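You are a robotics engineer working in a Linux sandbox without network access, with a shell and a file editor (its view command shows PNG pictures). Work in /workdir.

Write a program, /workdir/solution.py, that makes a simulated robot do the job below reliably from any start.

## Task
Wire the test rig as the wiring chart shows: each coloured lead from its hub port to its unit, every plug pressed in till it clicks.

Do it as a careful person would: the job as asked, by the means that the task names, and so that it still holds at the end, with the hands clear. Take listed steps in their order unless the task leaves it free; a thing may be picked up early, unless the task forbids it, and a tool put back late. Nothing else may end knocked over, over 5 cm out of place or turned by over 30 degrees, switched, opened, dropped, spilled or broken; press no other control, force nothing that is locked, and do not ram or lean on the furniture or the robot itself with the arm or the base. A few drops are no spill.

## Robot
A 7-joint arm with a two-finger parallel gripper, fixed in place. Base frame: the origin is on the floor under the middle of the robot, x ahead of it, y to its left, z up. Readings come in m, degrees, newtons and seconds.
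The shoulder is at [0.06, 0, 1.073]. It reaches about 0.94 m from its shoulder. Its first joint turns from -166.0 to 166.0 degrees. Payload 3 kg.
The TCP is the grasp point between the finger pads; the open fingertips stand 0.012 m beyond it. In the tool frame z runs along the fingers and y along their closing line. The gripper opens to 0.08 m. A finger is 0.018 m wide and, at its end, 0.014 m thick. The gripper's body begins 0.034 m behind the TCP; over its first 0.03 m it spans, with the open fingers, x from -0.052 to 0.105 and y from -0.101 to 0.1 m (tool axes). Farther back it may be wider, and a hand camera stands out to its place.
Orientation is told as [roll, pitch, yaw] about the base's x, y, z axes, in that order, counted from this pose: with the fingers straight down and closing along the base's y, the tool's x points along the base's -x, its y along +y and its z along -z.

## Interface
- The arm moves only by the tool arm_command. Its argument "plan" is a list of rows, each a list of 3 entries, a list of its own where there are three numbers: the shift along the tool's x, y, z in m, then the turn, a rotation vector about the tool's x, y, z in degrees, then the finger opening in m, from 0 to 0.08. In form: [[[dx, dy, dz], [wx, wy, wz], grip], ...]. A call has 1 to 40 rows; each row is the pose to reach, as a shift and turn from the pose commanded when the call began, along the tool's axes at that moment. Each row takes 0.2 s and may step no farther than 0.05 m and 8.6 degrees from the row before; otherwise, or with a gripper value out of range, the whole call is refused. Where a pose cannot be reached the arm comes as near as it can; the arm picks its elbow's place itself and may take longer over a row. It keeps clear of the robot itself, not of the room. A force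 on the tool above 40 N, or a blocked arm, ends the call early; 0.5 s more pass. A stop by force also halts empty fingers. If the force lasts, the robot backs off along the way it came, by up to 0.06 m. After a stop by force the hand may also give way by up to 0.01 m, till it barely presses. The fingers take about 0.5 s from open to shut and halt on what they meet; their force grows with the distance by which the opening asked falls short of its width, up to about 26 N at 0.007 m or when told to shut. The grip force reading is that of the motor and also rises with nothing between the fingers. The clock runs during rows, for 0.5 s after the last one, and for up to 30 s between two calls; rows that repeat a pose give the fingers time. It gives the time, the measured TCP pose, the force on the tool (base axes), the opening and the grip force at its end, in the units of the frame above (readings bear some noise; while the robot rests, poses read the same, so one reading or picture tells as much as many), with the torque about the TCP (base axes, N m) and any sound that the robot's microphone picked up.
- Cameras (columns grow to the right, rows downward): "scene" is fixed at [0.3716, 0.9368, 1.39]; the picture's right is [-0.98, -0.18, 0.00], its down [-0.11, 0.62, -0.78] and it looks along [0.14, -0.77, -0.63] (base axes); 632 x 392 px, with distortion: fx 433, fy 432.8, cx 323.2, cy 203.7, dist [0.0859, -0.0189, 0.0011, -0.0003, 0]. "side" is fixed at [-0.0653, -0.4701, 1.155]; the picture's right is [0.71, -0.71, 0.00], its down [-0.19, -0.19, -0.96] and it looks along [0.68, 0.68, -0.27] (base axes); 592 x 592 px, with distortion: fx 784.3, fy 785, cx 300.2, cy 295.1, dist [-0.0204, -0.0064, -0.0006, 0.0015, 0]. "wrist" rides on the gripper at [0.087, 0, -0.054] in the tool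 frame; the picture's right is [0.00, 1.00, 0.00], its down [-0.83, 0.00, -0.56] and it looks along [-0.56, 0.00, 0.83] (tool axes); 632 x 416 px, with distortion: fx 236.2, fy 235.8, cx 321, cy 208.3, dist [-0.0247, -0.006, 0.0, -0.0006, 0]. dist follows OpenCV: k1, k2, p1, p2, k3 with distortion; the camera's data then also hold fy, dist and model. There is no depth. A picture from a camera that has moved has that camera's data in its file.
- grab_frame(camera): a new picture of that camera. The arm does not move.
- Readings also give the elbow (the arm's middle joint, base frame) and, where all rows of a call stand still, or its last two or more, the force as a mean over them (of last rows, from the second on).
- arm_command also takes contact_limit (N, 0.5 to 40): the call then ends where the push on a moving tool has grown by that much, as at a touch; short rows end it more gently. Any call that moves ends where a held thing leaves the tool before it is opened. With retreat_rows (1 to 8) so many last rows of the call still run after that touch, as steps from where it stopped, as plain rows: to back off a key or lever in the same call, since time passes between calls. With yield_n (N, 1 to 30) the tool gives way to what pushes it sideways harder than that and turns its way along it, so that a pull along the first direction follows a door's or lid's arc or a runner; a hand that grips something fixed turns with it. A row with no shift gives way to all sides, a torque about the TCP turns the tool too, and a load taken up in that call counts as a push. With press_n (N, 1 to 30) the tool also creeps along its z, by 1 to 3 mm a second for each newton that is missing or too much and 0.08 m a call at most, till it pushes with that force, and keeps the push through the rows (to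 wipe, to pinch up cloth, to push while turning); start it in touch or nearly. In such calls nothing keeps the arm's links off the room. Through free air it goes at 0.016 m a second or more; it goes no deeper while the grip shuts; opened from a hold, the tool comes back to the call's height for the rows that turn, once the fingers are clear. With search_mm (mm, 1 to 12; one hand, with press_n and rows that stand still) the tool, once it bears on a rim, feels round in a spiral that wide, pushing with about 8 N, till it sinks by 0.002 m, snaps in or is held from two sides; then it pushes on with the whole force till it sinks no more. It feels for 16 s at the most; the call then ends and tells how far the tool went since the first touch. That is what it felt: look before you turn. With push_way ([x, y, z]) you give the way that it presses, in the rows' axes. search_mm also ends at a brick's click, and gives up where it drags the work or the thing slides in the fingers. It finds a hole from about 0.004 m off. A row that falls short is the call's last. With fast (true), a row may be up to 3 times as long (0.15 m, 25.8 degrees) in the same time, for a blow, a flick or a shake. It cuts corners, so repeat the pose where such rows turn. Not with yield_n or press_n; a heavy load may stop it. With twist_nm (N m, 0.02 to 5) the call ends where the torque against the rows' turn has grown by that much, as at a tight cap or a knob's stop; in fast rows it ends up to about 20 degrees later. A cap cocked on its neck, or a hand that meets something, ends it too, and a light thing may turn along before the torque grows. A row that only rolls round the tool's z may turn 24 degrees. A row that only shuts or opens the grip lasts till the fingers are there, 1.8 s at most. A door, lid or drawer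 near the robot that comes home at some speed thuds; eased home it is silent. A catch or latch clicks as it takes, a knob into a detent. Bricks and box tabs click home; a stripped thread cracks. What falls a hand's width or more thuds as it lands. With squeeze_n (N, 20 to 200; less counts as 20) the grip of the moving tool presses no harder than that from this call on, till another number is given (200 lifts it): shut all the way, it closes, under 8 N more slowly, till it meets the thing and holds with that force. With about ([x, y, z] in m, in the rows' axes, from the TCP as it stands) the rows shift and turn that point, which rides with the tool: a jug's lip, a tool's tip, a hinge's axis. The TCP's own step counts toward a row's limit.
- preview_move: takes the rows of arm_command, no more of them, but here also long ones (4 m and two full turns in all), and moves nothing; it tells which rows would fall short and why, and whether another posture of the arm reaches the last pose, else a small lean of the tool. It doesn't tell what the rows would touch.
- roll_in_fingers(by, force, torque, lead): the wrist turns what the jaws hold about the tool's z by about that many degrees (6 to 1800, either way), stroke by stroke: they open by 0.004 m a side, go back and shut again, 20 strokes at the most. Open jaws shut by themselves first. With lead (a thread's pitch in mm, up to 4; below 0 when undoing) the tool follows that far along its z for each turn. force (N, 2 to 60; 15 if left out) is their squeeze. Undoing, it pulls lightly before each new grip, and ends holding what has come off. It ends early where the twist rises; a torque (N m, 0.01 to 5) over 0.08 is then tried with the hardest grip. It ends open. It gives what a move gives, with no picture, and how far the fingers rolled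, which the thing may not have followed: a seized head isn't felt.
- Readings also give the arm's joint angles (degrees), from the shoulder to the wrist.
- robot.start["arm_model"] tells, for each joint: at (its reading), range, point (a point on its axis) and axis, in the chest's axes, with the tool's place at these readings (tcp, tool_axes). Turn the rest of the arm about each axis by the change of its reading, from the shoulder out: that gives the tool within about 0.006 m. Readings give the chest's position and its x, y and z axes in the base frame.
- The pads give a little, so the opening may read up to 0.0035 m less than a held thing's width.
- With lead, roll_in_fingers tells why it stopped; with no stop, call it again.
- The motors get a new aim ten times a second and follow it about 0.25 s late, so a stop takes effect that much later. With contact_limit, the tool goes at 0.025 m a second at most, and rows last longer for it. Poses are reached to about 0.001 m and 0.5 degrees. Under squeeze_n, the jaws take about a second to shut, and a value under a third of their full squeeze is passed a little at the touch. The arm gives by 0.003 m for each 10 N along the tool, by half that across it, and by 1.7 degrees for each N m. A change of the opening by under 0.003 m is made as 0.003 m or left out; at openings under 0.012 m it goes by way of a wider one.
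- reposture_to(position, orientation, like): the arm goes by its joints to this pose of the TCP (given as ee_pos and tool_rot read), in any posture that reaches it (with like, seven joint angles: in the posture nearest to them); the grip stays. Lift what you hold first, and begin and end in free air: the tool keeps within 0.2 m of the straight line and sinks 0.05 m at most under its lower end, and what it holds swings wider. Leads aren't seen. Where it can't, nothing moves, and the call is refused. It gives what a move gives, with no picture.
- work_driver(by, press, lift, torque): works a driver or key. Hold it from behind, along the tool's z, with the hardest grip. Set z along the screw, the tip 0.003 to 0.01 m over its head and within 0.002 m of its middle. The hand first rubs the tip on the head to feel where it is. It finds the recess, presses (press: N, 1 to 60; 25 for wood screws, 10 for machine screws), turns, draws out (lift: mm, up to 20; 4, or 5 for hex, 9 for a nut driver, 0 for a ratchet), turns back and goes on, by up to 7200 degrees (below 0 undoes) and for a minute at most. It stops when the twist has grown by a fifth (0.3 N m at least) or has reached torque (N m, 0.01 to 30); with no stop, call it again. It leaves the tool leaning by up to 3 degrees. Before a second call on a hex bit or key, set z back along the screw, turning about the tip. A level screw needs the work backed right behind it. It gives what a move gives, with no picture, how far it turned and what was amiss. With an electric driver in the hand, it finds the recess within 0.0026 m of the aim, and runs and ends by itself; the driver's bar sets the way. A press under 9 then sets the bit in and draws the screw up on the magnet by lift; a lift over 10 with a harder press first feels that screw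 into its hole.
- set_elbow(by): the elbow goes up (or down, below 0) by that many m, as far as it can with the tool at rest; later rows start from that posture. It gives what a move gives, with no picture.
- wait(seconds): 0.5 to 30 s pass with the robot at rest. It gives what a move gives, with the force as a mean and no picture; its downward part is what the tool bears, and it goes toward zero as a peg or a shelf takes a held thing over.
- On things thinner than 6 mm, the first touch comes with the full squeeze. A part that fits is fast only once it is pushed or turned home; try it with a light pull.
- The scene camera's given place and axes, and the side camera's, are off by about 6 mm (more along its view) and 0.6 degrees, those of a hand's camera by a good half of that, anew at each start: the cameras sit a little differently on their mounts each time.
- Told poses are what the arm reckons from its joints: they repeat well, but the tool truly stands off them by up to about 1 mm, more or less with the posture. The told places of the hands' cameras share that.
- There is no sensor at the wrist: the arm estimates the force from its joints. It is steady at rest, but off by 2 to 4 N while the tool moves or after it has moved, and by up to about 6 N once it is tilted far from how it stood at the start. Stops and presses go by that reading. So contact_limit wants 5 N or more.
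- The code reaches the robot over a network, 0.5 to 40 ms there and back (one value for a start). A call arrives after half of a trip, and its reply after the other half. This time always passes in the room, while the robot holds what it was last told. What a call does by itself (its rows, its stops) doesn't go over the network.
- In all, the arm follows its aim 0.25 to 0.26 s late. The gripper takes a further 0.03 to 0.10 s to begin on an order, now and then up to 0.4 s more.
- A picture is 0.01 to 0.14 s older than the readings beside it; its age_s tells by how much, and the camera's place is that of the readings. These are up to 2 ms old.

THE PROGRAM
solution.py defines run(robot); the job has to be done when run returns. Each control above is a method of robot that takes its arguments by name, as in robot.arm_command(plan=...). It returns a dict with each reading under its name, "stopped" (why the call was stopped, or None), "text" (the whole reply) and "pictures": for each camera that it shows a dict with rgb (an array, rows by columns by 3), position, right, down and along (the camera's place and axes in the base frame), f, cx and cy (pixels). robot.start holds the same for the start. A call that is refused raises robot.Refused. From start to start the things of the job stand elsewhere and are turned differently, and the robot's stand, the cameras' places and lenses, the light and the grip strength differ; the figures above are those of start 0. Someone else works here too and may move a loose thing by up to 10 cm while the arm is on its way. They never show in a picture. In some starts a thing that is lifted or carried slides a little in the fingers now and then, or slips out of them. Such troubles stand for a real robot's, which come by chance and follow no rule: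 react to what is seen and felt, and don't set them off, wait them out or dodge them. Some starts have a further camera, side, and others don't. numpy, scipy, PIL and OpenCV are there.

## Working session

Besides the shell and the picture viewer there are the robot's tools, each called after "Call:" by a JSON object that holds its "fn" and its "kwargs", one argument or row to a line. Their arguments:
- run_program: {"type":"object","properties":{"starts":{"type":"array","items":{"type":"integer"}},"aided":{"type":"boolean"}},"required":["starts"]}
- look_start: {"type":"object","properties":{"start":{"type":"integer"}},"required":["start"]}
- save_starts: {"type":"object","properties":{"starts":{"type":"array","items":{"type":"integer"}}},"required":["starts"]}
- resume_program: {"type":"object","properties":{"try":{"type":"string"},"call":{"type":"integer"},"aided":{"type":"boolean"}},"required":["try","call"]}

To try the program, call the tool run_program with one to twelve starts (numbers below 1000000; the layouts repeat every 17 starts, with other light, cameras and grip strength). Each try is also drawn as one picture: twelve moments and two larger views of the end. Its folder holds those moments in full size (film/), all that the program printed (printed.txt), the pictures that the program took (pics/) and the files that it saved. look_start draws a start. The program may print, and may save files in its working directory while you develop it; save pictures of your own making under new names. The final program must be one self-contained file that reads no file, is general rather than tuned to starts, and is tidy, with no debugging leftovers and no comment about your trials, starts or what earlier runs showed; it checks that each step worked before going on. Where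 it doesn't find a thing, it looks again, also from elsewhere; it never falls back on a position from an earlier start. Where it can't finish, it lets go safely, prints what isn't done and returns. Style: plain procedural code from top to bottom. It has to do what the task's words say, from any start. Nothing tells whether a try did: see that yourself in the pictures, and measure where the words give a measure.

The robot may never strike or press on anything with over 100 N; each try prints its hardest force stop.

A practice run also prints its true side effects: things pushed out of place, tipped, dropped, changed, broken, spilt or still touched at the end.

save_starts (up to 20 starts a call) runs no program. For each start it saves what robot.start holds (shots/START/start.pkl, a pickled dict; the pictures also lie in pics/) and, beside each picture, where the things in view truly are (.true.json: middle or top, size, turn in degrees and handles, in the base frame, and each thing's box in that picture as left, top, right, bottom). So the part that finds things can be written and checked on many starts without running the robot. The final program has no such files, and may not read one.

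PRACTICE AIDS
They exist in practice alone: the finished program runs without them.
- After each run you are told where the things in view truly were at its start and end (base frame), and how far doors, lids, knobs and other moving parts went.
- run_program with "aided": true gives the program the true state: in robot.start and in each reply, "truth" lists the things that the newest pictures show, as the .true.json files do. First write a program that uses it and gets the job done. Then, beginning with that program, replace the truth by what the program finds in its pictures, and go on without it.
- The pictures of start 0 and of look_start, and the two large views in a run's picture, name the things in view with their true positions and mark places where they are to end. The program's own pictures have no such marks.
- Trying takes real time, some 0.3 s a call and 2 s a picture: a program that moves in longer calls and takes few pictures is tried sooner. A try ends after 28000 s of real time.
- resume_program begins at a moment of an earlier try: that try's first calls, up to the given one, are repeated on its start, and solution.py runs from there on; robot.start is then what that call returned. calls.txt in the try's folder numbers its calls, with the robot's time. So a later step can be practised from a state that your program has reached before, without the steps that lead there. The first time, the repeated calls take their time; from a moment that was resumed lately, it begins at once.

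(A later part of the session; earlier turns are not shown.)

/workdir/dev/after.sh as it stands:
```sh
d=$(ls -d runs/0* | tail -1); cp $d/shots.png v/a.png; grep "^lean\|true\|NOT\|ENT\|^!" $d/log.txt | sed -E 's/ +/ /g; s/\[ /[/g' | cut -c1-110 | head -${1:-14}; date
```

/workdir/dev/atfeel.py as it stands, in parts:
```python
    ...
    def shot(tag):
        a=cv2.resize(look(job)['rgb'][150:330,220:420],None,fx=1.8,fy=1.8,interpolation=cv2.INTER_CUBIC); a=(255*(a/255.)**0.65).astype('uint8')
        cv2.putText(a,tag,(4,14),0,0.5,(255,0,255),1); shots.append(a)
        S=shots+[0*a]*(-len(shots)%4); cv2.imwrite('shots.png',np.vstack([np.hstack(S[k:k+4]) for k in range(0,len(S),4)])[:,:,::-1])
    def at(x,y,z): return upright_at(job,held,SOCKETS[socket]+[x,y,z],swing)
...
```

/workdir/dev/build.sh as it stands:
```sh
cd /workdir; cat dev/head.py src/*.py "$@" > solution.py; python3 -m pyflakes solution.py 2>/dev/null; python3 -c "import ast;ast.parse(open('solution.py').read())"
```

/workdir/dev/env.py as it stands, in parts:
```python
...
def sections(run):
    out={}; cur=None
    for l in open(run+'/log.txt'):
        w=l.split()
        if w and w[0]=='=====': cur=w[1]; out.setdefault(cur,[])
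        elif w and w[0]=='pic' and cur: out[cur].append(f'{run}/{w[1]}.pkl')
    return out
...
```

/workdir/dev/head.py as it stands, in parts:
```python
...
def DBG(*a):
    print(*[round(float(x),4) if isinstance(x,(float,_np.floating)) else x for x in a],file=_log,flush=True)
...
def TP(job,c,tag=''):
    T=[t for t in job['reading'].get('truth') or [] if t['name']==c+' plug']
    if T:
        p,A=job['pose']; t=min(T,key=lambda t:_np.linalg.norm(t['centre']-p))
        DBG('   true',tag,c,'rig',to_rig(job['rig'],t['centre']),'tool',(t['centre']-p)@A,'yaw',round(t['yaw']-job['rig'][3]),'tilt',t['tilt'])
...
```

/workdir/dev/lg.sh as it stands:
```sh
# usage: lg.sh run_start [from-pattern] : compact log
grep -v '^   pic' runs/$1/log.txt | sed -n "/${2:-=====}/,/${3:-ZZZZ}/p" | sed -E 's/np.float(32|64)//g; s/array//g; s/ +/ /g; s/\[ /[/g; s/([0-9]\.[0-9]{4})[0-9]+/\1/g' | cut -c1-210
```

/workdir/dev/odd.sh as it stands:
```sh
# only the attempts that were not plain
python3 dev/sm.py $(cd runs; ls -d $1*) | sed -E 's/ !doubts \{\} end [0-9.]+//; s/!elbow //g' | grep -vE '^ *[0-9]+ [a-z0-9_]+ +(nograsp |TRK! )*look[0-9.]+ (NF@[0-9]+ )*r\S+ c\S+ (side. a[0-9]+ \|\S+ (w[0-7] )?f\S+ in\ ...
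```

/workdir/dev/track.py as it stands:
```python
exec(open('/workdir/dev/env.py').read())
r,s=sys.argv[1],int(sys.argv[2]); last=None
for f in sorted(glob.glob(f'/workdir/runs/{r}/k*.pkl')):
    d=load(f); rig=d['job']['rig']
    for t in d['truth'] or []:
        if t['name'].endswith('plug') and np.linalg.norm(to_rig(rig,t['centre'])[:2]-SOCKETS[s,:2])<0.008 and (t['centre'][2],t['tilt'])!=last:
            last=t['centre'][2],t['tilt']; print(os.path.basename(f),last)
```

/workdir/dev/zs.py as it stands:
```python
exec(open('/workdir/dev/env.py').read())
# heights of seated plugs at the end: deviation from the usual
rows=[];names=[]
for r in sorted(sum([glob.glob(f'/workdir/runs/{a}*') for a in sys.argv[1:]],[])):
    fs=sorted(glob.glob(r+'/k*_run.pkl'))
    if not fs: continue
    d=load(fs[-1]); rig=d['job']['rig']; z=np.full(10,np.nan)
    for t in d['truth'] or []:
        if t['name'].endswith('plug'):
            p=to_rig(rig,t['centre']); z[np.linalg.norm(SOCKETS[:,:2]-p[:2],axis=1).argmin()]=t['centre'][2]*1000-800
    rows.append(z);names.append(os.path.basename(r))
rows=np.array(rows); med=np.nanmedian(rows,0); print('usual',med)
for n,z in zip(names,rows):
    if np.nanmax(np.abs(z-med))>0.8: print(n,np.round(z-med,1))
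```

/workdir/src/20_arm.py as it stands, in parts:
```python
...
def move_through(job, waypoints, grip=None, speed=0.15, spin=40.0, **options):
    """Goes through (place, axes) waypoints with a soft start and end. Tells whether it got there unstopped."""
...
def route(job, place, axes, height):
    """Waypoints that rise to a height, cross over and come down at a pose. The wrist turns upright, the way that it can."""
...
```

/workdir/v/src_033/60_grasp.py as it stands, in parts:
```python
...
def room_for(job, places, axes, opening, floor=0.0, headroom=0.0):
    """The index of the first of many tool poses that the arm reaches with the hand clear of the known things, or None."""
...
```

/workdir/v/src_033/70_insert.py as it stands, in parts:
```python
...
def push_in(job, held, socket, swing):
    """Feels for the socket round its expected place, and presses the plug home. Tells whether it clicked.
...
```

Call:
{"fn": "run_program", "kwargs": {
  "starts": [312,313,314,315,316,317,318,319,320,321,322,323],
  "aided": true
}}

```text
start 312: the program ran to its end; ended at 555 s after 394 calls; force stops 0; side effects: none; picture: runs/035_start312/film.png
truly, at the start (base frame, m): red lead middle [0.656, 0.143, 0.757]; red plug middle [0.683, 0.242, 0.76], turned 178.0 degrees; red plug middle [0.639, 0.244, 0.76], turned 178.0 degrees; yellow lead middle [0.411, 0.154, 0.757]; yellow plug middle [0.437, 0.254, 0.76], turned 178.0 degrees; yellow plug middle [0.393, 0.256, 0.76], turned 178.0 degrees; green lead middle [0.739, 0.139, 0.757]; green plug middle [0.765, 0.24, 0.76], turned 178.0 degrees; green plug middle [0.721, 0.242, 0.76], turned 178.0 degrees; white lead middle [0.493, 0.15, 0.757]; white plug middle [0.519, 0.251, 0.76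], turned 178.0 degrees; white plug middle [0.475, 0.253, 0.76], turned 178.0 degrees; blue lead middle [0.574, 0.147, 0.757]; blue plug middle [0.601, 0.245, 0.759], turned 178.0 degrees; blue plug middle [0.557, 0.247, 0.759], turned 178.0 degrees
truly, at the end (base frame, m): red lead middle [0.572, 0.544, 0.835]; red plug middle [0.492, 0.569, 0.807], turned 179.0 degrees; red plug middle [0.598, 0.514, 0.806], turned -90.0 degrees; yellow lead middle [0.574, 0.454, 0.829]; yellow plug middle [0.595, 0.41, 0.804], turned -91.0 degrees; yellow plug middle [0.492, 0.516, 0.804], turned 89.0 degrees; green lead middle [0.553, 0.551, 0.81]; green plug middle [0.49, 0.464, 0.805], turned -90.0 degrees; green plug middle [0.599, 0.566, 0.805], turned -91.0 degrees; white lead middle [0.575, 0.413, 0.836]; white plug middle [0.594, 0.358, 0.804], turned -61.0 degrees; white plug middle [0.49, 0.412, 0.804], turned 89.0 degrees; blue lead middle [0.577, 0.41, 0.822]; blue plug middle [0.487, 0.36, 0.807], turned 89.0 degrees; blue plug middle [0.596, 0.462, 0.807], turned -91.0 degrees; test rig middle [0.569, 0.463, 0.785], turned -91.0 degrees

start 313: the program ran to its end; ended at 585 s after 413 calls; force stops 0; side effects: none; picture: runs/035_start313/film.png
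truly, at the start (base frame, m): red lead middle [0.62, -0.386, 0.757]; red plug middle [0.705, -0.328, 0.76], turned 136.0 degrees; red plug middle [0.673, -0.298, 0.76], turned 136.0 degrees; yellow lead middle [0.442, -0.216, 0.757]; yellow plug middle [0.528, -0.158, 0.76], turned 136.0 degrees; yellow plug middle [0.496, -0.127, 0.76], turned 136.0 degrees; green lead middle [0.68, -0.442, 0.757]; green plug middle [0.766, -0.384, 0.76], turned 136.0 degrees; green plug middle [0.734, -0.353, 0.76], turned 136.0 degrees; white lead middle [0.501, -0.273, 0.757]; white plug middle [0.588, -0.214, 0.76], turned 136.0 degrees; white plug middle [0.556, -0.184, 0.76], turned 136.0 degrees; blue lead middle [0.561, -0.329, 0.757]; blue plug middle [0.646, -0.272, 0.759], turned 136.0 degrees; blue plug middle [0.614, -0.242, 0.759], turned 136.0 degrees; leads tray middle [0.577, -0.312, 0.77], turned 136.0 degrees
truly, at the end (base frame, m): red lead middle [0.845, -0.025, 0.832]; red plug middle [0.771, 0.022, 0.807], turned 98.0 degrees; red plug middle [0.856, -0.061, 0.806], turned -107.0 degrees; yellow lead middle [0.816, -0.103, 0.828]; yellow plug middle [0.825, -0.16, 0.805], turned -108.0 degrees; yellow plug middle [0.756, -0.028, 0.805], turned 72.0 degrees; green lead middle [0.836, -0.061, 0.823]; green plug middle [0.74, -0.077, 0.805], turned 72.0 degrees; green plug middle [0.873, -0.011, 0.805], turned -108.0 degrees; white lead middle [0.801, -0.148, 0.831]; white plug middle [0.809, -0.209, 0.804], turned -77.0 degrees; white plug middle [0.724, -0.127, 0.804], turned 72.0 degrees; blue lead middle [0.805, -0.164, 0.822]; blue plug middle [0.708, -0.177, 0.807], turned 72.0 degrees; blue plug middle [0.841, -0.11, 0.807], turned -107.0 degrees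; test rig middle [0.814, -0.102, 0.785], turned -108.0 degrees

start 314: the program ran to its end; ended at 578 s after 401 calls; force stops 0; side effects: none; picture: runs/035_start314/film.png
truly, at the start (base frame, m): red lead middle [0.709, 0.17, 0.757]; red plug middle [0.738, 0.269, 0.76], turned 176.0 degrees; red plug middle [0.695, 0.272, 0.76], turned 176.0 degrees; yellow lead middle [0.464, 0.188, 0.757]; yellow plug middle [0.493, 0.288, 0.76], turned 176.0 degrees; yellow plug middle [0.449, 0.291, 0.76], turned 176.0 degrees; green lead middle [0.791, 0.165, 0.757]; green plug middle [0.82, 0.265, 0.76], turned 176.0 degrees; green plug middle [0.776, 0.268, 0.76], turned 176.0 degrees; white lead middle [0.546, 0.182, 0.757]; white plug middle [0.575, 0.282, 0.76], turned 176.0 degrees; white plug middle [0.531, 0.286, 0.76], turned 176.0 degrees; blue lead middle [0.628, 0.176, 0.757]; blue plug middle [0.657, 0.274, 0.759], turned 176.0 degrees; blue plug middle [0.613, 0.277, 0.759], turned 176.0 degrees
truly, at the end (base frame, m): red lead middle [0.627, 0.579, 0.834]; red plug middle [0.545, 0.606, 0.807], turned 174.0 degrees; red plug middle [0.647, 0.546, 0.807], turned -94.0 degrees; yellow lead middle [0.62, 0.49, 0.83]; yellow plug middle [0.639, 0.442, 0.805], turned -95.0 degrees; yellow plug middle [0.542, 0.554, 0.805], turned 85.0 degrees; green lead middle [0.603, 0.585, 0.809]; green plug middle [0.536, 0.503, 0.805], turned -94.0 degrees; green plug middle [0.651, 0.598, 0.805], turned -94.0 degrees; white lead middle [0.623, 0.448, 0.833]; white plug middle [0.634, 0.39, 0.804], turned -64.0 degrees; white plug middle [0.533, 0.451, 0.804], turned 84.0 degrees; blue lead middle [0.62, 0.444, 0.821]; blue plug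 middle [0.527, 0.399, 0.808], turned 85.0 degrees; blue plug middle [0.643, 0.494, 0.807], turned -94.0 degrees; test rig middle [0.615, 0.496, 0.785], turned -95.0 degrees

start 315: the program ran to its end; ended at 581 s after 405 calls; force stops 0; side effects: none; picture: runs/035_start315/film.png
truly, at the start (base frame, m): red lead middle [0.769, 0.047, 0.757]; red plug middle [0.797, 0.146, 0.76], turned 176.0 degrees; red plug middle [0.753, 0.148, 0.76], turned 177.0 degrees; yellow lead middle [0.524, 0.063, 0.757]; yellow plug middle [0.552, 0.163, 0.76], turned 177.0 degrees; yellow plug middle [0.508, 0.165, 0.76], turned 176.0 degrees; green lead middle [0.851, 0.042, 0.757]; green plug middle [0.879, 0.143, 0.76], turned 177.0 degrees; green plug middle [0.835, 0.145, 0.76], turned 176.0 degrees; white lead middle [0.605, 0.057, 0.757]; white plug middle [0.634, 0.158, 0.76], turned 176.0 degrees; white plug middle [0.59, 0.161, 0.76], turned 177.0 degrees; blue lead middle [0.687, 0.052, 0.757]; blue plug middle [0.715, 0.151, 0.759], turned 177.0 degrees; blue plug middle [0.671, 0.153, 0.759], turned 176.0 degrees; test rig middle [0.669, 0.384, 0.785], turned -79.0 degrees
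truly, at the end (base frame, m): red lead middle [0.656, 0.465, 0.833]; red plug middle [0.572, 0.471, 0.807], turned -170.0 degrees; red plug middle [0.686, 0.44, 0.806], turned -79.0 degrees; yellow lead middle [0.676, 0.378, 0.83]; yellow plug middle [0.706, 0.338, 0.805], turned -79.0 degrees; yellow plug middle [0.583, 0.42, 0.805], turned 101.0 degrees; green lead middle [0.62, 0.471, 0.82]; green plug middle [0.592, 0.369, 0.805], turned -79.0 degrees; green plug middle [0.677, 0.491, 0.805], turned -78.0 degrees; white lead middle [0.689, 0.338, 0.832]; white plug middle [0.716, 0.287, 0.804], turned -49.0 degrees; white plug middle [0.602, 0.318, 0.804], turned 89.0 degrees; blue lead middle [0.689, 0.333, 0.821]; blue plug middle [0.61, 0.267, 0.808], turned 101.0 degrees; blue plug middle [0.696, 0.389, 0.807], turned -79.0 degrees; test rig middle [0.669, 0.384, 0.785], turned -79.0 degrees

start 316: the program ran to its end; ended at 623 s after 459 calls; force stops 0; side effects: none; picture: runs/035_start316/film.png
truly, at the start (base frame, m): red lead middle [0.753, 0.127, 0.757]; red plug middle [0.774, 0.228, 0.76], turned -179.0 degrees; red plug middle [0.73, 0.227, 0.76], turned -179.0 degrees; yellow lead middle [0.507, 0.123, 0.757]; yellow plug middle [0.528, 0.225, 0.76], turned -179.0 degrees; yellow plug middle [0.484, 0.224, 0.76], turned -179.0 degrees; green lead middle [0.835, 0.129, 0.757]; green plug middle [0.855, 0.231, 0.76], turned -179.0 degrees; green plug middle [0.811, 0.23, 0.76], turned -179.0 degrees; white lead middle [0.589, 0.124, 0.757]; white plug middle [0.609, 0.227, 0.76], turned -179.0 degrees; white plug middle [0.566, 0.226, 0.76], turned -179.0 degrees; blue lead middle [0.671, 0.126, 0.757];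 blue plug middle [0.692, 0.226, 0.759], turned -179.0 degrees; blue plug middle [0.648, 0.225, 0.759], turned -179.0 degrees; leads tray middle [0.671, 0.149, 0.77], turned -179.0 degrees
truly, at the end (base frame, m): red lead middle [0.686, 0.517, 0.832]; red plug middle [0.6, 0.546, 0.807], turned 129.0 degrees; red plug middle [0.703, 0.486, 0.806], turned -93.0 degrees; yellow lead middle [0.677, 0.427, 0.829]; yellow plug middle [0.696, 0.382, 0.805], turned -94.0 degrees; yellow plug middle [0.598, 0.493, 0.805], turned 86.0 degrees; green lead middle [0.684, 0.488, 0.822]; green plug middle [0.594, 0.441, 0.805], turned 86.0 degrees; green plug middle [0.707, 0.538, 0.805], turned -93.0 degrees; white lead middle [0.672, 0.381, 0.833]; white plug middle [0.693, 0.331, 0.804], turned -63.0 degrees; white plug middle [0.591, 0.389, 0.804], turned 41.0 degrees; blue lead middle [0.679, 0.382, 0.825]; blue plug middle [0.586, 0.337, 0.807], turned 86.0 degrees; blue plug middle [0.7, 0.435, 0.807], turned -94.0 degrees; test rig middle [0.672, 0.436, 0.785], turned -94.0 degrees

start 317: the program ran to its end; ended at 585 s after 421 calls; force stops 0; side effects: none; picture: runs/035_start317/film.png
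truly, at the start (base frame, m): red lead middle [0.76, 0.093, 0.757]; red plug middle [0.782, 0.193, 0.76], turned 180.0 degrees; red plug middle [0.738, 0.193, 0.76], turned 180.0 degrees; yellow lead middle [0.514, 0.095, 0.757]; yellow plug middle [0.536, 0.196, 0.76], turned 180.0 degrees; yellow plug middle [0.492, 0.196, 0.76], turned 180.0 degrees; green lead middle [0.842, 0.093, 0.757]; green plug middle [0.864, 0.194, 0.76], turned 180.0 degrees; green plug middle [0.82, 0.195, 0.76], turned 180.0 degrees; white lead middle [0.596, 0.094, 0.757]; white plug middle [0.618, 0.196, 0.76], turned 180.0 degrees; white plug middle [0.574, 0.197, 0.76], turned 180.0 degrees; blue lead middle [0.678, 0.094, 0.757]; blue plug middle [0.7, 0.193, 0.759], turned 180.0 degrees; blue plug middle [0.656, 0.194, 0.759], turned 180.0 degrees; leads tray middle [0.678, 0.117, 0.77], turned 180.0 degrees
truly, at the end (base frame, m): red lead middle [0.674, 0.512, 0.833]; red plug middle [0.588, 0.528, 0.807], turned -176.0 degrees; red plug middle [0.699, 0.484, 0.806], turned -85.0 degrees; yellow lead middle [0.675, 0.416, 0.828]; yellow plug middle [0.708, 0.381, 0.805], turned -85.0 degrees; yellow plug middle [0.594, 0.476, 0.805], turned 95.0 degrees; green lead middle [0.677, 0.474, 0.82]; green plug middle [0.597, 0.423, 0.805], turned 95.0 degrees; green plug middle [0.695, 0.537, 0.805], turned -85.0 degrees; white lead middle [0.702, 0.372, 0.833]; white plug middle [0.712, 0.329, 0.804], turned -55.0 degrees; white plug middle [0.603, 0.372, 0.804], turned 95.0 degrees; blue lead middle [0.69, 0.378, 0.822]; blue plug middle [0.605, 0.32, 0.808], turned 95.0 degrees; blue plug middle [0.703, 0.433, 0.807], turned -85.0 degrees; test rig middle [0.676, 0.43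, 0.785], turned -85.0 degrees

start 318: the program ran to its end; ended at 658 s after 452 calls; force stops 0; side effects: none; picture: runs/035_start318/film.png
truly, at the start (base frame, m): red lead middle [0.709, 0.041, 0.757]; red plug middle [0.729, 0.142, 0.76], turned -179.0 degrees; red plug middle [0.685, 0.141, 0.76], turned -179.0 degrees; yellow lead middle [0.463, 0.037, 0.757]; yellow plug middle [0.483, 0.139, 0.76], turned -179.0 degrees; yellow plug middle [0.439, 0.138, 0.76], turned -179.0 degrees; green lead middle [0.791, 0.042, 0.757]; green plug middle [0.811, 0.145, 0.76], turned -179.0 degrees; green plug middle [0.767, 0.144, 0.76], turned -179.0 degrees; white lead middle [0.545, 0.038, 0.757]; white plug middle [0.565, 0.141, 0.76], turned -179.0 degrees; white plug middle [0.521, 0.14, 0.76], turned -179.0 degrees; blue lead middle [0.626, 0.04, 0.757]; blue plug middle [0.647, 0.14, 0.759], turned -179.0 degrees; blue plug middle [0.603, 0.139, 0.759], turned -179.0 degrees; test rig middle [0.631, 0.361, 0.785], turned -100.0 degrees
truly, at the end (base frame, m): red lead middle [0.65, 0.443, 0.834]; red plug middle [0.571, 0.477, 0.807], turned 170.0 degrees; red plug middle [0.667, 0.407, 0.806], turned -99.0 degrees; yellow lead middle [0.635, 0.354, 0.83]; yellow plug middle [0.65, 0.305, 0.805], turned -100.0 degrees; yellow plug middle [0.563, 0.425, 0.805], turned 80.0 degrees; green lead middle [0.648, 0.414, 0.824]; green plug middle [0.554, 0.373, 0.805], turned 81.0 degrees; green plug middle [0.676, 0.459, 0.805], turned -99.0 degrees; white lead middle [0.634, 0.311, 0.832]; white plug middle [0.641, 0.253, 0.804], turned -70.0 degrees; white plug middle [0.546, 0.323, 0.805], turned 79.0 degrees; blue lead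 middle [0.632, 0.306, 0.821]; blue plug middle [0.536, 0.271, 0.808], turned 80.0 degrees; blue plug middle [0.659, 0.356, 0.807], turned -100.0 degrees; test rig middle [0.631, 0.361, 0.785], turned -100.0 degrees

start 319: the program ran to its end; ended at 838 s after 555 calls; force stops 0; side effects: none; picture: runs/035_start319/film.png
truly, at the start (base frame, m): red lead middle [0.621, 0.134, 0.757]; red plug middle [0.646, 0.233, 0.76], turned 178.0 degrees; red plug middle [0.602, 0.235, 0.76], turned 178.0 degrees; yellow lead middle [0.375, 0.142, 0.757]; yellow plug middle [0.401, 0.243, 0.76], turned 178.0 degrees; yellow plug middle [0.357, 0.244, 0.76], turned 178.0 degrees; green lead middle [0.703, 0.131, 0.757]; green plug middle [0.728, 0.232, 0.76], turned 178.0 degrees; green plug middle [0.684, 0.234, 0.76], turned 178.0 degrees; white lead middle [0.457, 0.139, 0.757]; white plug middle [0.482, 0.241, 0.76], turned 178.0 degrees; white plug middle [0.439, 0.242, 0.76], turned 178.0 degrees; blue lead middle [0.539, 0.137, 0.757]; blue plug middle [0.564, 0.236, 0.759], turned 178.0 degrees; blue plug middle [0.52, 0.237, 0.759], turned 178.0 degrees; leads tray middle [0.54, 0.16, 0.77], turned 178.0 degrees
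truly, at the end (base frame, m): red lead middle [0.504, 0.554, 0.83]; red plug middle [0.535, 0.548, 0.807], turned -61.0 degrees; red plug middle [0.417, 0.541, 0.807], turned 75.0 degrees; yellow lead middle [0.541, 0.487, 0.831]; yellow plug middle [0.586, 0.457, 0.805], turned -61.0 degrees; yellow plug middle [0.443, 0.496, 0.805], turned 119.0 degrees; green lead middle [0.513, 0.524, 0.824]; green plug middle [0.468, 0.451, 0.805], turned -60.0 degrees; green plug middle [0.51, 0.593, 0.805], turned -61.0 degrees; white lead middle [0.565, 0.448, 0.832]; white plug middle [0.612, 0.412, 0.804], turned -31.0 degrees; white plug middle [0.494, 0.405, 0.804], turned 84.0 degrees; blue lead middle [0.547, 0.449, 0.82]; blue plug middle [0.519, 0.359, 0.808], turned -60.0 degrees; blue plug middle [0.56, 0.503, 0.807], turned -59.0 degrees; test rig middle [0.536, 0.489, 0.785], turned -61.0 degrees

start 320: the program ran to its end; ended at 653 s after 450 calls; force stops 0; side effects: none; picture: runs/035_start320/film.png
truly, at the start (base frame, m): red lead middle [0.761, 0.103, 0.757]; red plug middle [0.775, 0.205, 0.76], turned -175.0 degrees; red plug middle [0.731, 0.201, 0.76], turned -175.0 degrees; yellow lead middle [0.516, 0.082, 0.757]; yellow plug middle [0.529, 0.185, 0.76], turned -175.0 degrees; yellow plug middle [0.485, 0.181, 0.76], turned -175.0 degrees; green lead middle [0.843, 0.11, 0.757]; green plug middle [0.856, 0.214, 0.76], turned -175.0 degrees; green plug middle [0.812, 0.21, 0.76], turned -175.0 degrees; white lead middle [0.598, 0.089, 0.757]; white plug middle [0.611, 0.193, 0.76], turned -175.0 degrees; white plug middle [0.567, 0.189, 0.76], turned -175.0 degrees; blue lead middle [0.679, 0.096, 0.757];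 blue plug middle [0.693, 0.197, 0.759], turned -175.0 degrees; blue plug middle [0.649, 0.194, 0.759], turned -175.0 degrees; leads tray middle [0.678, 0.119, 0.77], turned -175.0 degrees
truly, at the end (base frame, m): red lead middle [0.683, 0.512, 0.829]; red plug middle [0.605, 0.528, 0.807], turned 140.0 degrees; red plug middle [0.716, 0.488, 0.809], turned -85.0 degrees; yellow lead middle [0.694, 0.42, 0.827]; yellow plug middle [0.728, 0.385, 0.805], turned -84.0 degrees; yellow plug middle [0.612, 0.477, 0.805], turned 96.0 degrees; green lead middle [0.684, 0.455, 0.815]; green plug middle [0.617, 0.425, 0.805], turned 96.0 degrees; green plug middle [0.711, 0.54, 0.805], turned -83.0 degrees; white lead middle [0.716, 0.377, 0.838]; white plug middle [0.734, 0.333, 0.804], turned -54.0 degrees; white plug middle [0.624, 0.373, 0.804], turned 97.0 degrees; blue lead middle [0.717, 0.382, 0.826]; blue plug middle [0.628, 0.321, 0.807], turned 96.0 degrees; blue plug middle [0.723, 0.437, 0.807], turned -84.0 degrees; test rig middle [0.695, 0.433, 0.785], turned -84.0 degrees

start 321: the program ran to its end; ended at 521 s after 377 calls; force stops 0; side effects: none; picture: runs/035_start321/film.png
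truly, at the start (base frame, m): red lead middle [0.708, 0.067, 0.757]; red plug middle [0.732, 0.167, 0.76], turned 179.0 degrees; red plug middle [0.688, 0.167, 0.76], turned 179.0 degrees; yellow lead middle [0.462, 0.071, 0.757]; yellow plug middle [0.486, 0.172, 0.76], turned 179.0 degrees; yellow plug middle [0.442, 0.173, 0.76], turned 179.0 degrees; green lead middle [0.79, 0.066, 0.757]; green plug middle [0.814, 0.167, 0.76], turned 179.0 degrees; green plug middle [0.77, 0.168, 0.76], turned 179.0 degrees; white lead middle [0.544, 0.069, 0.757]; white plug middle [0.568, 0.172, 0.76], turned 179.0 degrees; white plug middle [0.524, 0.172, 0.76], turned 179.0 degrees; blue lead middle [0.626, 0.068, 0.757]; blue plug middle [0.65, 0.168, 0.759], turned 179.0 degrees; blue plug middle [0.606, 0.168, 0.759], turned 179.0 degrees; leads tray middle [0.626, 0.092, 0.77], turned 179.0 degrees
truly, at the end (base frame, m): red lead middle [0.697, 0.477, 0.831]; red plug middle [0.618, 0.541, 0.807], turned 154.0 degrees; red plug middle [0.694, 0.449, 0.806], turned -114.0 degrees; yellow lead middle [0.649, 0.404, 0.83]; yellow plug middle [0.651, 0.354, 0.805], turned -114.0 degrees; yellow plug middle [0.598, 0.492, 0.805], turned 66.0 degrees; green lead middle [0.662, 0.513, 0.819]; green plug middle [0.576, 0.445, 0.805], turned -114.0 degrees; green plug middle [0.715, 0.496, 0.804], turned -114.0 degrees; white lead middle [0.637, 0.364, 0.833]; white plug middle [0.629, 0.307, 0.804], turned -84.0 degrees; white plug middle [0.554, 0.398, 0.804], turned 48.0 degrees; blue lead middle [0.634, 0.357, 0.824]; blue plug middle [0.532, 0.351, 0.808], turned 66.0 degrees; blue plug middle [0.673, 0.401, 0.807], turned -114.0 degrees; test rig middle [0.647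, 0.413, 0.785], turned -114.0 degrees

start 322: the program ran to its end; ended at 546 s after 389 calls; force stops 0; side effects: none; picture: runs/035_start322/film.png
truly, at the start (base frame, m): red lead middle [0.764, 0.015, 0.757]; red plug middle [0.785, 0.116, 0.76], turned -179.0 degrees; red plug middle [0.741, 0.115, 0.76], turned -179.0 degrees; yellow lead middle [0.519, 0.012, 0.757]; yellow plug middle [0.539, 0.114, 0.76], turned -179.0 degrees; yellow plug middle [0.495, 0.114, 0.76], turned -179.0 degrees; green lead middle [0.847, 0.017, 0.757]; green plug middle [0.867, 0.119, 0.76], turned -179.0 degrees; green plug middle [0.823, 0.118, 0.76], turned -179.0 degrees; white lead middle [0.601, 0.013, 0.757]; white plug middle [0.621, 0.116, 0.76], turned -179.0 degrees; white plug middle [0.577, 0.115, 0.76], turned -179.0 degrees; blue lead middle [0.682, 0.015, 0.757]; blue plug middle [0.703, 0.115, 0.759], turned -179.0 degrees; blue plug middle [0.659, 0.114, 0.759], turned -179.0 degrees; test rig middle [0.694, 0.349, 0.785], turned -80.0 degrees
truly, at the end (base frame, m): red lead middle [0.684, 0.432, 0.834]; red plug middle [0.599, 0.439, 0.807], turned -171.0 degrees; red plug middle [0.713, 0.405, 0.806], turned -80.0 degrees; yellow lead middle [0.701, 0.347, 0.828]; yellow plug middle [0.731, 0.303, 0.804], turned -81.0 degrees; yellow plug middle [0.608, 0.388, 0.805], turned 100.0 degrees; green lead middle [0.662, 0.433, 0.81]; green plug middle [0.617, 0.337, 0.805], turned -80.0 degrees; green plug middle [0.705, 0.457, 0.804], turned -80.0 degrees; white lead middle [0.717, 0.304, 0.833]; white plug middle [0.739, 0.251, 0.804], turned -50.0 degrees; white plug middle [0.626, 0.285, 0.804], turned 99.0 degrees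; blue lead middle [0.682, 0.314, 0.817]; blue plug middle [0.634, 0.233, 0.808], turned -80.0 degrees; blue plug middle [0.722, 0.354, 0.807], turned -80.0 degrees; test rig middle [0.694, 0.349, 0.785], turned -80.0 degrees

start 323: the program ran to its end; ended at 538 s after 377 calls; force stops 0; side effects: none; picture: runs/035_start323/film.png
truly, at the start (base frame, m): red lead middle [0.624, 0.113, 0.757]; red plug middle [0.638, 0.215, 0.76], turned -176.0 degrees; red plug middle [0.595, 0.212, 0.76], turned -176.0 degrees; yellow lead middle [0.379, 0.096, 0.757]; yellow plug middle [0.393, 0.199, 0.76], turned -176.0 degrees; yellow plug middle [0.349, 0.195, 0.76], turned -176.0 degrees; green lead middle [0.706, 0.119, 0.757]; green plug middle [0.72, 0.223, 0.76], turned -176.0 degrees; green plug middle [0.676, 0.219, 0.76], turned -176.0 degrees; white lead middle [0.46, 0.101, 0.757]; white plug middle [0.475, 0.205, 0.76], turned -176.0 degrees; white plug middle [0.431, 0.202, 0.76], turned -176.0 degrees; blue lead middle [0.542, 0.108, 0.757]; blue plug middle [0.557, 0.209, 0.759], turned -176.0 degrees; blue plug middle [0.513, 0.205, 0.759], turned -176.0 degrees; leads tray middle [0.54, 0.131, 0.77], turned -176.0 degrees
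truly, at the end (base frame, m): red lead middle [0.573, 0.53, 0.834]; red plug middle [0.502, 0.58, 0.807], turned 158.0 degrees; red plug middle [0.584, 0.493, 0.806], turned -110.0 degrees; yellow lead middle [0.541, 0.456, 0.83]; yellow plug middle [0.547, 0.396, 0.805], turned -111.0 degrees; yellow plug middle [0.485, 0.531, 0.805], turned 69.0 degrees; green lead middle [0.552, 0.541, 0.81]; green plug middle [0.466, 0.482, 0.805], turned -110.0 degrees; green plug middle [0.602, 0.542, 0.805], turned -110.0 degrees; white lead middle [0.54, 0.399, 0.835]; white plug middle [0.529, 0.347, 0.804], turned -80.0 degrees; white plug middle [0.448, 0.433, 0.804], turned 38.0 degrees; blue lead middle [0.507, 0.431, 0.817]; blue plug middle [0.428, 0.384, 0.808], turned -110.0 degrees; blue plug middle [0.565, 0.444, 0.807], turned -111.0 degrees; test rig middle [0.539, 0.454, 0.785], turned -111.0 degrees
```

```bash
cd /workdir; python3 dev/zs.py 035; sh dev/odd.sh 035; cat runs/035_*/printed.txt
```

```text
usual [7. 5. 5. 4. 8. 5. 6. 7. 5. 4.]
035_start312 [ 0. -1.  0.  0. -1.  0.  0.  0. -1.  0.]
035_start313 [ 0.  0.  0.  0. -1.  0.  0.  0.  0.  0.]
035_start314 [0. 0. 0. 0. 0. 0. 1. 0. 0. 0.]
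035_start316 [ 0.  0.  0.  0. -1.  0.  0.  0.  0.  0.]
035_start318 [0. 0. 0. 1. 0. 0. 0. 0. 0. 0.]
035_start319 [0. 0. 0. 0. 0. 0. 1. 0. 0. 0.]
035_start320 [ 0.  0.  0.  0. -1.  0.  3.  0.  0.  0.]
035_start321 [ 0.  0.  0.  0.  0. -1.  0.  0.  0.  0.]
035_start322 [ 0.  0.  0.  0.  0. -1.  0.  0. -1.  0.]
# 035_start312
 509 white3_509 look0.97 r0.15 c0.9 side1 a60 |0/28 w1 f-0.1 in(0,0) <snap7> !doubts {2: 0.02} end 554.8
# 035_start313
 406 yellow1_406 look0.84 r0.95 c2.7 side1 a49 |0/28 w9 f-0.6 in(0,0) R R <snap17> R
# 035_start314
 532 white3_532 look0.81 r0.7 c-0.1 side1 a45 |0/28 w1 f0.3 in(0,0) <snap7> !doubts {2: 0.01} end 578.1
# 035_start315
# 035_start316
 321 red0_321   look0.78 r-0.05 c0.4 side1 a44 |0/28 w11 f2.3 w11 f0.0 in(0,-1) R R R <snap23> R
 574 white3_574 look0.91 r-0.25 c0.9 side1 a59 |0/28 w0 f0.8 in(0,0) <snap14> !doubts {2: 0.01} end 623.3
# 035_start317
 347 yellow8_347 TRK! look0.83 r0.0 c1.2 side1 a44 |0/28 w5 f-3.7 f-0.1 in(0,-1) <snap16> R
# 035_start318
 131 green5_131 !reposture look0.76 r-0.0 c1.2 side1 a44 |0/28 w3 f-0.3 in(0,0) <snap16> R
 363 yellow8_363 look0.80 r-0.0 c1.2 side1 a44 NF@387
 389 yellow8_389 !again look0.79 r-0.0 c1.1 side1 a44 |0/28 w4 f-0.1 in(0,0) <snap19> R
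 485 yellow1_485 look0.81 r0.02 c-0.0 side1 a44 NF@499
# 035_start319
 222 green2_222 look0.76 r0.81 c2.7 side0 a45 |-90/28 w33 f4.6 w18 f-0.9 in(0,0) R R R R R R R R NF@316
 318 green2_318 !again nograsp !again nograsp !drag 0.03 None !drag 0.07 68 look0.44 look0.41 look0.46 NF@387 r0.91 c8.4 side0 a95 |-90/28 t43 w4 f3.8 w4 f-0.1 in(0,0) <snap22> R
 451 red6_451   look0.34 NF@476 !blocked look0.64 NF@505 NF@507 !blocked look0.51 NF@535 NF@537 r0.0 c1.3 side1 a44 |0/28 w6 f0.8 in(0,0) <snap14>
 786 white3_786 look0.97 NF@800 NF@802 r-0.1 c0.5 side1 a55 |0/28 w1 f-0.1 in(0,0) <snap16> !elbow
# 035_start320
 363 yellow8_363 TRK! look0.72 r-0.0 c1.2 side1 a44 NF@386
 389 yellow8_389 !again look0.79 r-0.0 c1.2 side1 a44 |0/28 w2 f-2.9 f-0.0 in(0,0) <snap11> R
 466 yellow1_466 look0.75 r0.8 c2.4 side0 a44 NF@481
 598 white3_598 look0.98 r0.04 c1.7 side1 a59 |0/28 w3 f-0.2 in(0,0) R <snap17> R !doubts {2: -0.09} end 653.4
# 035_start321
 370 yellow1_370 look0.70 r0.48 c4.5 sideNone a50 |0/28 w4 f-1.0 in(0,0) R <snap17> R
# 035_start322
# 035_start323
 371 yellow1_371 look0.79 r0.65 c4.6 side0 a44 |90/28 w8 f-1.1 in(0,1) R <snap18> R
 489 white3_489 look0.85 r-0.53 c0.3 side1 a45 |0/28 w3 f-0.1 in(0,0) <snap25> R !doubts {2: -0.07} end 538.4
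```

```bash
cd /workdir && python3 dev/sm.py 035_start320 | grep red; sh dev/lg.sh 035_start320 "red6_" "red0_" | grep -A40 ENTERED | grep -v "^ \. " | cut -c1-130; sh dev/lg.sh 035_start320 yellow8_363 yellow8_389 | tail -13 | cut -c1-150; grep -n "red plug" /dev/null; python3 dev/track.py 035_start320 6 | head -20; cat dev/pics.py
```

```text
 250 red6_250   look0.57 r0.0 c1.2 side1 a44 |0/28 w0 f0.2 in(0,0) R <snap14> R
 318 red0_318   look0.60 r-0.57 c0.3 side1 a45 |0/28 w7 f1.2 in(0,0) R <snap15> R
ENTERED 0 0
lean 0.008 depth 4.6 [-4.5 -2.1 11. ] [-0.1 -0.07 -0.05] set()
lean 0.008 depth 5.4 [-5.1 -2.8 13.1] [-0.1 -0.06 -0.01] set()
lean 0.0092 depth 5.7 [-3.8 -2.3 14.4] [-0.1 -0.11 -0.02] set()
 true rocked red rig [0.0266 0.0518 0.016 ] tool [-0.0029 0.0001 0.0134] yaw -90 tilt 1
lean 0.0092 depth 7.4 [-3.5 -2.1 14.5] [0.05 -0.08 -0.08] set()
 true rocked red rig [0.0266 0.0518 0.016 ] tool [-0.0031 0.0002 0.0126] yaw -90 tilt 1
lean 0.0104 depth 8.6 [-3.3 -2.7 14.7] [-0.04 -0.2 0. ] {'snap'}
lean 0.0116 depth 8.9 [-4.7 -2. 17.4] [-0.03 -0.22 -0.02] {'snap'}
lean 0 depth 8.4 [1.3 2.8 0.7] [0.13 -0.28 0.06] {'snap'}
 true pressed red rig [0.0266 0.0518 0.015 ] tool [-0.003 0.0002 0.0135] yaw -90 tilt 1
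===== red0_318
 . 380.3 [-0.1935 -0.2625 0.0091] [0.1, 45.2, -84.6] F [-2.5 -2.1 -0.2] w 0.0238 0.1 q [21, 26, -15, 130, 75, 54, 29] 
last look [0.7206] [-0.1003 -1.0801 -0.0952] tool z [0.0103 0.7072 -0.707 ] y [0.9999 -0.0143 0.0003]
plug yellow [-0.1923 -0.2299 -0.0325] [0.02 1. 0. ] roll -0.0 cost 1.2 err [-0.3 -0.1 -0.5] 0 0
 . 382.6 [-0.1928 -0.2378 -0.0177] [0.0, 45.2, -85.2] F [-2.9 -1.5 0.4] w 0.0238 0.1 q [22, 30, -12, 128, 79, 52, 27] 
 . 383.9 [-0.1918 -0.2378 -0.023 ] [0.1, 45.2, -85.1] F [-2.3 -0.7 0.2] w 0.0238 0.1 q [22, 31, -12, 128, 80, 52, 27] 
 . 384.8 [-0.1916 -0.2377 -0.0231] [0.1, 45.3, -85.1] F [-2.3 -0.4 2.4] w 0.0144 29.1 q [22, 31, -12, 128, 80, 52, 27] 
held {'colour': 'yellow', 'side': 1, 'pivot': ([-0.0052, 0. , 0.0082]), 'angle': (44.8045), 'length': (0.0318)}
 true picked yellow rig [-0.191 -0.2285 -0.031 ] tool [0.0009 0.0004 0.0121] yaw -181 tilt 90
 . 386.6 [-0.1921 -0.2452 0.1099] [0.1, 45.1, -85.3] F [-1.4 -0.2 -0.7] w 0.0 22.9 q [23, 11, -15, 135, 65, 54, 43] 
NOT FOLLOWED stopped in row 8: the held thing left the tool; the commanded pose is now the measured one []
 . 387.6 [-0.1923 -0.2451 0.1097] [0.0, 45.1, -85.2] F [-1.3 -0.5 -0.8] w 0.0241 0.1 q [23, 11, -15, 135, 65, 54, 43] 
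 . 389.1 [-0.1933 -0.295 0.1716] [0.0, 45.1, -85.3] F [-2.6 -0.9 -1.7] w 0.0241 0.1 q [20, 3, -19, 134, 55, 61, 49] 
===== yellow8_389
k038_view.pkl (0.807, 5)
k043_view.pkl (0.808, 5)
k062_view.pkl (0.808, 8)
k068_view.pkl (0.809, 3)
exec(open('/workdir/dev/env.py').read())
# usage: pics.py cols scale run:section:idx,idx ...
cols,scale=int(sys.argv[1]),float(sys.argv[2]); ims=[]
for a in sys.argv[3:]:
    run,sec,idx=a.split(':'); fs=sections('/workdir/runs/'+run.replace('_','_start'))[sec]
    for i in (range(len(fs)) if idx=='*' else map(int,idx.split(','))):
        if i>=len(fs): continue
        im=load(fs[i])['pic']['rgb'][:380,66:566].copy(); im=cv2.resize(im,None,fx=scale,fy=scale,interpolation=cv2.INTER_AREA if scale<1 else cv2.INTER_CUBIC)
        im=(255*(im/255.)**0.75).astype(np.uint8)
        cv2.putText(im,f'{run} {sec} {i} {os.path.basename(fs[i])[:-4]}',(4,14),0,0.45,(255,0,255),1); ims.append(im)
show(ims,cols)
```

```bash
cd /workdir && cat dev/env.py; python3 - <<'E'
exec(open('/workdir/dev/env.py').read())
S=sections('/workdir/runs/035_start320')
for k in S: print(k,[os.path.basename(f)[:-4] for f in S[k]])
E
python3 dev/pics.py 3 1 035_320:red6_250:0,4,5 035_320:red0_318:0,1 028_222:red6_243:4
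```

```text
import glob,pickle,time,json,sys,os
import numpy as np
np.set_printoptions(precision=4, suppress=True, linewidth=160)
def DBG(*a): print(*a)
def KEEP(*a): pass
for _f in sorted(glob.glob('/workdir/src/*.py')): exec(compile(open(_f).read(),_f,'exec'))
def load(f): return pickle.load(open(f,'rb'))
def tile(ims,cols):
    H=max(i.shape[0] for i in ims);W=max(i.shape[1] for i in ims);rows=(len(ims)+cols-1)//cols
    M=np.zeros((rows*H,cols*W,3),np.uint8)
    for k,i in enumerate(ims): M[k//cols*H:k//cols*H+i.shape[0],k%cols*W:k%cols*W+i.shape[1]]=i if i.ndim==3 else i[...,None]
    return M
def show(ims,cols,name='a'): cv2.imwrite(f'/workdir/v/{name}.png',tile(ims,cols)[:,:,::-1])
def sections(run):
    out={}; cur=None
    for l in open(run+'/log.txt'):
        w=l.split()
        if w and w[0]=='=====': cur=w[1]; out.setdefault(cur,[])
        elif w and w[0]=='pic' and cur: out[cur].append(f'{run}/{w[1]}.pkl')
    return out
def crop(pic,point,half=40,scale=3,im=None):
    u,v=project(pic,point); im=pic['rgb'] if im is None else im
    M=np.array([[scale,0,(half-u)*scale],[0,scale,(half-v)*scale]],float)
    return cv2.warpAffine(im,M,(int(2*half*scale),)*2,flags=cv2.INTER_CUBIC),M
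UNITS=dict(red=6,yellow=8,green=5,white=9,blue=7); HUBS=dict(red=0,yellow=1,green=2,white=3,blue=4)
def draw_plug(pic,col,p,A,half=40,scale=3):
    im,M=crop(pic,p,half,scale)
    pts=outline(col,((camera_pose(pic)[0]-p)@A)[None])[0][0]
    n=np.array(PLUGS[col]['nose']); nz=box_corners((-n[0]/2,-n[1]/2,HALF_BODY+n[2]),(n[0]/2,n[1]/2,HALF_BODY+n[2]))
    for P,c in ((pts,(255,0,255)),(nz,(0,255,255))):
        for q in project(pic,P@A.T+p): cv2.circle(im,tuple(np.round((M@np.r_[q,1])*4).astype(int)),4,c,-1,cv2.LINE_AA,2)
    return im
def versus(col,p,A,truth):
    c=p+A[:,2]*(PLUGS[col]['nose'][2]-RELIEF)/2
    t=min([t for t in truth if t['name']==col+' plug'],key=lambda t:np.linalg.norm(t['centre']-c))
    return (c-t['centre'])*1000, np.degrees(np.arccos(abs(A[2,2])))-t['tilt'], (np.degrees(np.arctan2(A[1,1],A[0,1]))-t['yaw']+90)%180-90
blue7_14 ['k007_view', 'k008_view', 'k009_view', 'k010_pick', 'k011_insert', 'k012_square_up']
blue4_85 ['k013_view', 'k014_view', 'k015_pick']
blue4_108 ['k016_view', 'k017_view', 'k018_pick', 'k019_insert', 'k020_square_up']
green5_145 ['k021_view', 'k022_view', 'k023_view', 'k024_pick', 'k025_insert', 'k026_square_up']
green2_206 ['k027_view', 'k028_view', 'k029_pick', 'k030_insert', 'k031_square_up']
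red6_250 ['k032_view', 'k033_view', 'k034_view', 'k035_pick', 'k036_insert', 'k037_square_up']
red0_318 ['k038_view', 'k039_view', 'k040_pick', 'k041_insert', 'k042_square_up']
yellow8_363 ['k043_view', 'k044_view', 'k045_view', 'k046_pick']
yellow8_389 ['k047_view', 'k048_view', 'k049_view', 'k050_view', 'k051_pick', 'k052_insert', 'k053_square_up']
yellow1_466 ['k054_view', 'k055_view', 'k056_pick']
yellow1_483 ['k057_view', 'k058_view', 'k059_pick', 'k060_insert', 'k061_square_up']
white9_530 ['k062_view', 'k063_view', 'k064_view', 'k065_pick', 'k066_insert', 'k067_square_up']
white3_598 ['k068_view', 'k069_view', 'k070_pick', 'k071_insert', 'k072_square_up', 'k073_view', 'k074_view', 'k075_view', 'k076_view', 'k077_run', 'k078_<module>']
```

View /workdir/v/a.png

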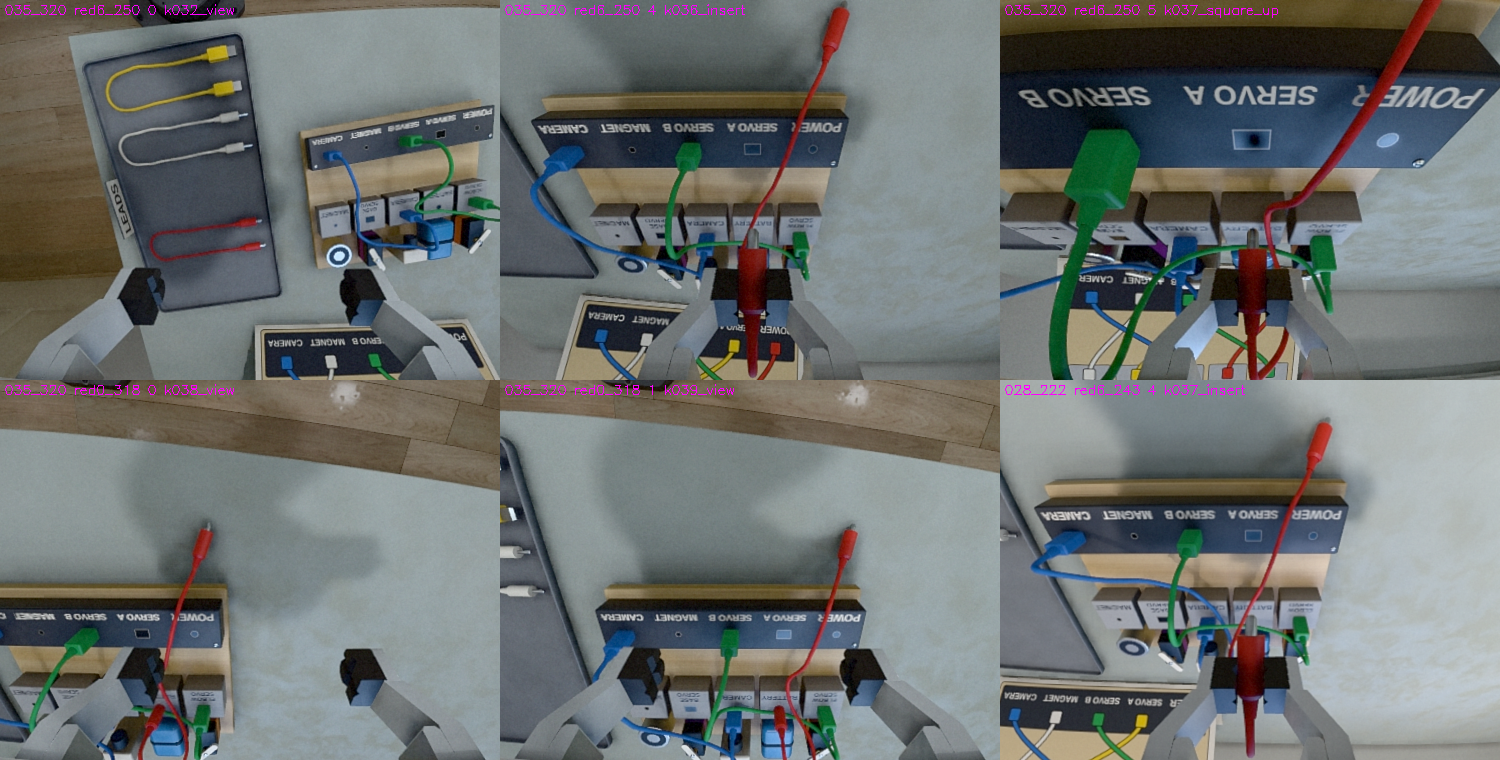

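```bash
cd /workdir && cat > /tmp/b.py <<'E'
shot('felt')
for d in (0.008,0.01,0.012,0.014,0.016):
    p,a=at(d,0,0.001); DBG('! room',d,room_for(job,p[None],a[None],0.012))
move_through(job,route(job,*at(0.012,0,0.001),job['aim'][0][2]+0.025),speed=0.04)
shot('behind')
move_through(job,[at(-0.04,0,0.001)],speed=0.04)
shot('front')
move_through(job,[at(-0.04,0,-0.015)],speed=0.04)
shot('down')
move_through(job,[at(-0.04,0,0.03),at(0,0,0.03)],speed=0.04)
shot('over')
move_through(job,[at(0,0,0.002)],speed=0.04)
shot('hover')
DBG(push_in(job,held,socket,swing))
TP(job,held['colour'],'pressed')
shot('pushed')
E
python3 dev/atfeel.py 035_start320 red6_250 /tmp/b.py
```

```text
['211 299.6 s arm_command']
```

Call:
{"fn": "resume_program", "kwargs": {
  "try": "035_start320",
  "call": 211,
  "aided": true
}}

```text
start 320: the program ran to its end; ended at 320 s after 21 calls; force stops 0; side effects: rig red lead b is still touched; picture: runs/036_start320/film.png
truly, at the start (base frame, m): red lead middle [0.761, 0.103, 0.757]; red plug middle [0.775, 0.205, 0.76], turned -175.0 degrees; red plug middle [0.731, 0.201, 0.76], turned -175.0 degrees; yellow lead middle [0.516, 0.082, 0.757]; yellow plug middle [0.529, 0.185, 0.76], turned -175.0 degrees; yellow plug middle [0.485, 0.181, 0.76], turned -175.0 degrees; green lead middle [0.843, 0.11, 0.757]; green plug middle [0.856, 0.214, 0.76], turned -175.0 degrees; green plug middle [0.812, 0.21, 0.76], turned -175.0 degrees; white lead middle [0.598, 0.089, 0.757]; white plug middle [0.611, 0.193, 0.76], turned -175.0 degrees; white plug middle [0.567, 0.189, 0.76], turned -175.0 degrees; blue lead middle [0.679, 0.096, 0.757]; blue plug middle [0.693, 0.197, 0.759], turned -175.0 degrees; blue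 plug middle [0.649, 0.194, 0.759], turned -175.0 degrees; leads tray middle [0.678, 0.119, 0.77], turned -175.0 degrees
truly, at the end (base frame, m): red lead middle [0.669, 0.512, 0.812]; red plug middle [0.519, 0.533, 0.762], turned 102.0 degrees; red plug middle [0.717, 0.488, 0.806], turned -83.0 degrees; yellow lead middle [0.517, 0.082, 0.757]; yellow plug middle [0.53, 0.185, 0.76], turned -175.0 degrees; yellow plug middle [0.486, 0.182, 0.76], turned -175.0 degrees; green lead middle [0.683, 0.466, 0.825]; green plug middle [0.617, 0.425, 0.805], turned 96.0 degrees; green plug middle [0.711, 0.54, 0.805], turned -84.0 degrees; white lead middle [0.599, 0.089, 0.757]; white plug middle [0.612, 0.193, 0.76], turned -175.0 degrees; white plug middle [0.568, 0.189, 0.76], turned -175.0 degrees; blue lead middle [0.719, 0.383, 0.833]; blue plug middle [0.629, 0.322, 0.807], turned 97.0 degrees; blue plug middle [0.722, 0.436, 0.807], turned -84.0 degrees; test rig middle [0.695, 0.433, 0.785], turned -84.0 degrees
```

```bash
cd /workdir && sh dev/after.sh 24
```

```text
! room 0.008 0
! room 0.01 0
! room 0.012 0
! room 0.014 0
! room 0.016 0
lean 0.005 depth 1.2407 [0.3 -0.2 1.1] [0.29 -0.18 -0.02] set()
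lean 0.005 depth 2.6407 [-1.3 -1.6 4.5] [0.19 -0.16 -0.06] set()
ENTERED 0 0
lean 0.008 depth 4.7407 [-3.3 -3. 8.9] [0.16 -0.08 -0.02] set()
lean 0.008 depth 5.2407 [-1.5 -2.9 10.5] [0.19 -0.1 -0.06] set()
lean 0.0092 depth 5.8407 [-2.2 -1.7 12.2] [0.19 -0.11 -0.08] set()
 true rocked red rig [0.027 0.0521 0.014 ] tool [-0.0028 0.0004 0.0133] yaw -90 tilt 0
lean 0 depth 9.4407 [3. 2.3 0.2] [0.28 -0.06 0.04] {'snap'}
 true pressed red rig [0.027 0.0521 0.014 ] tool [-0.0027 0.0004 0.0133] yaw -89 tilt 0
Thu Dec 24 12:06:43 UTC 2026
```

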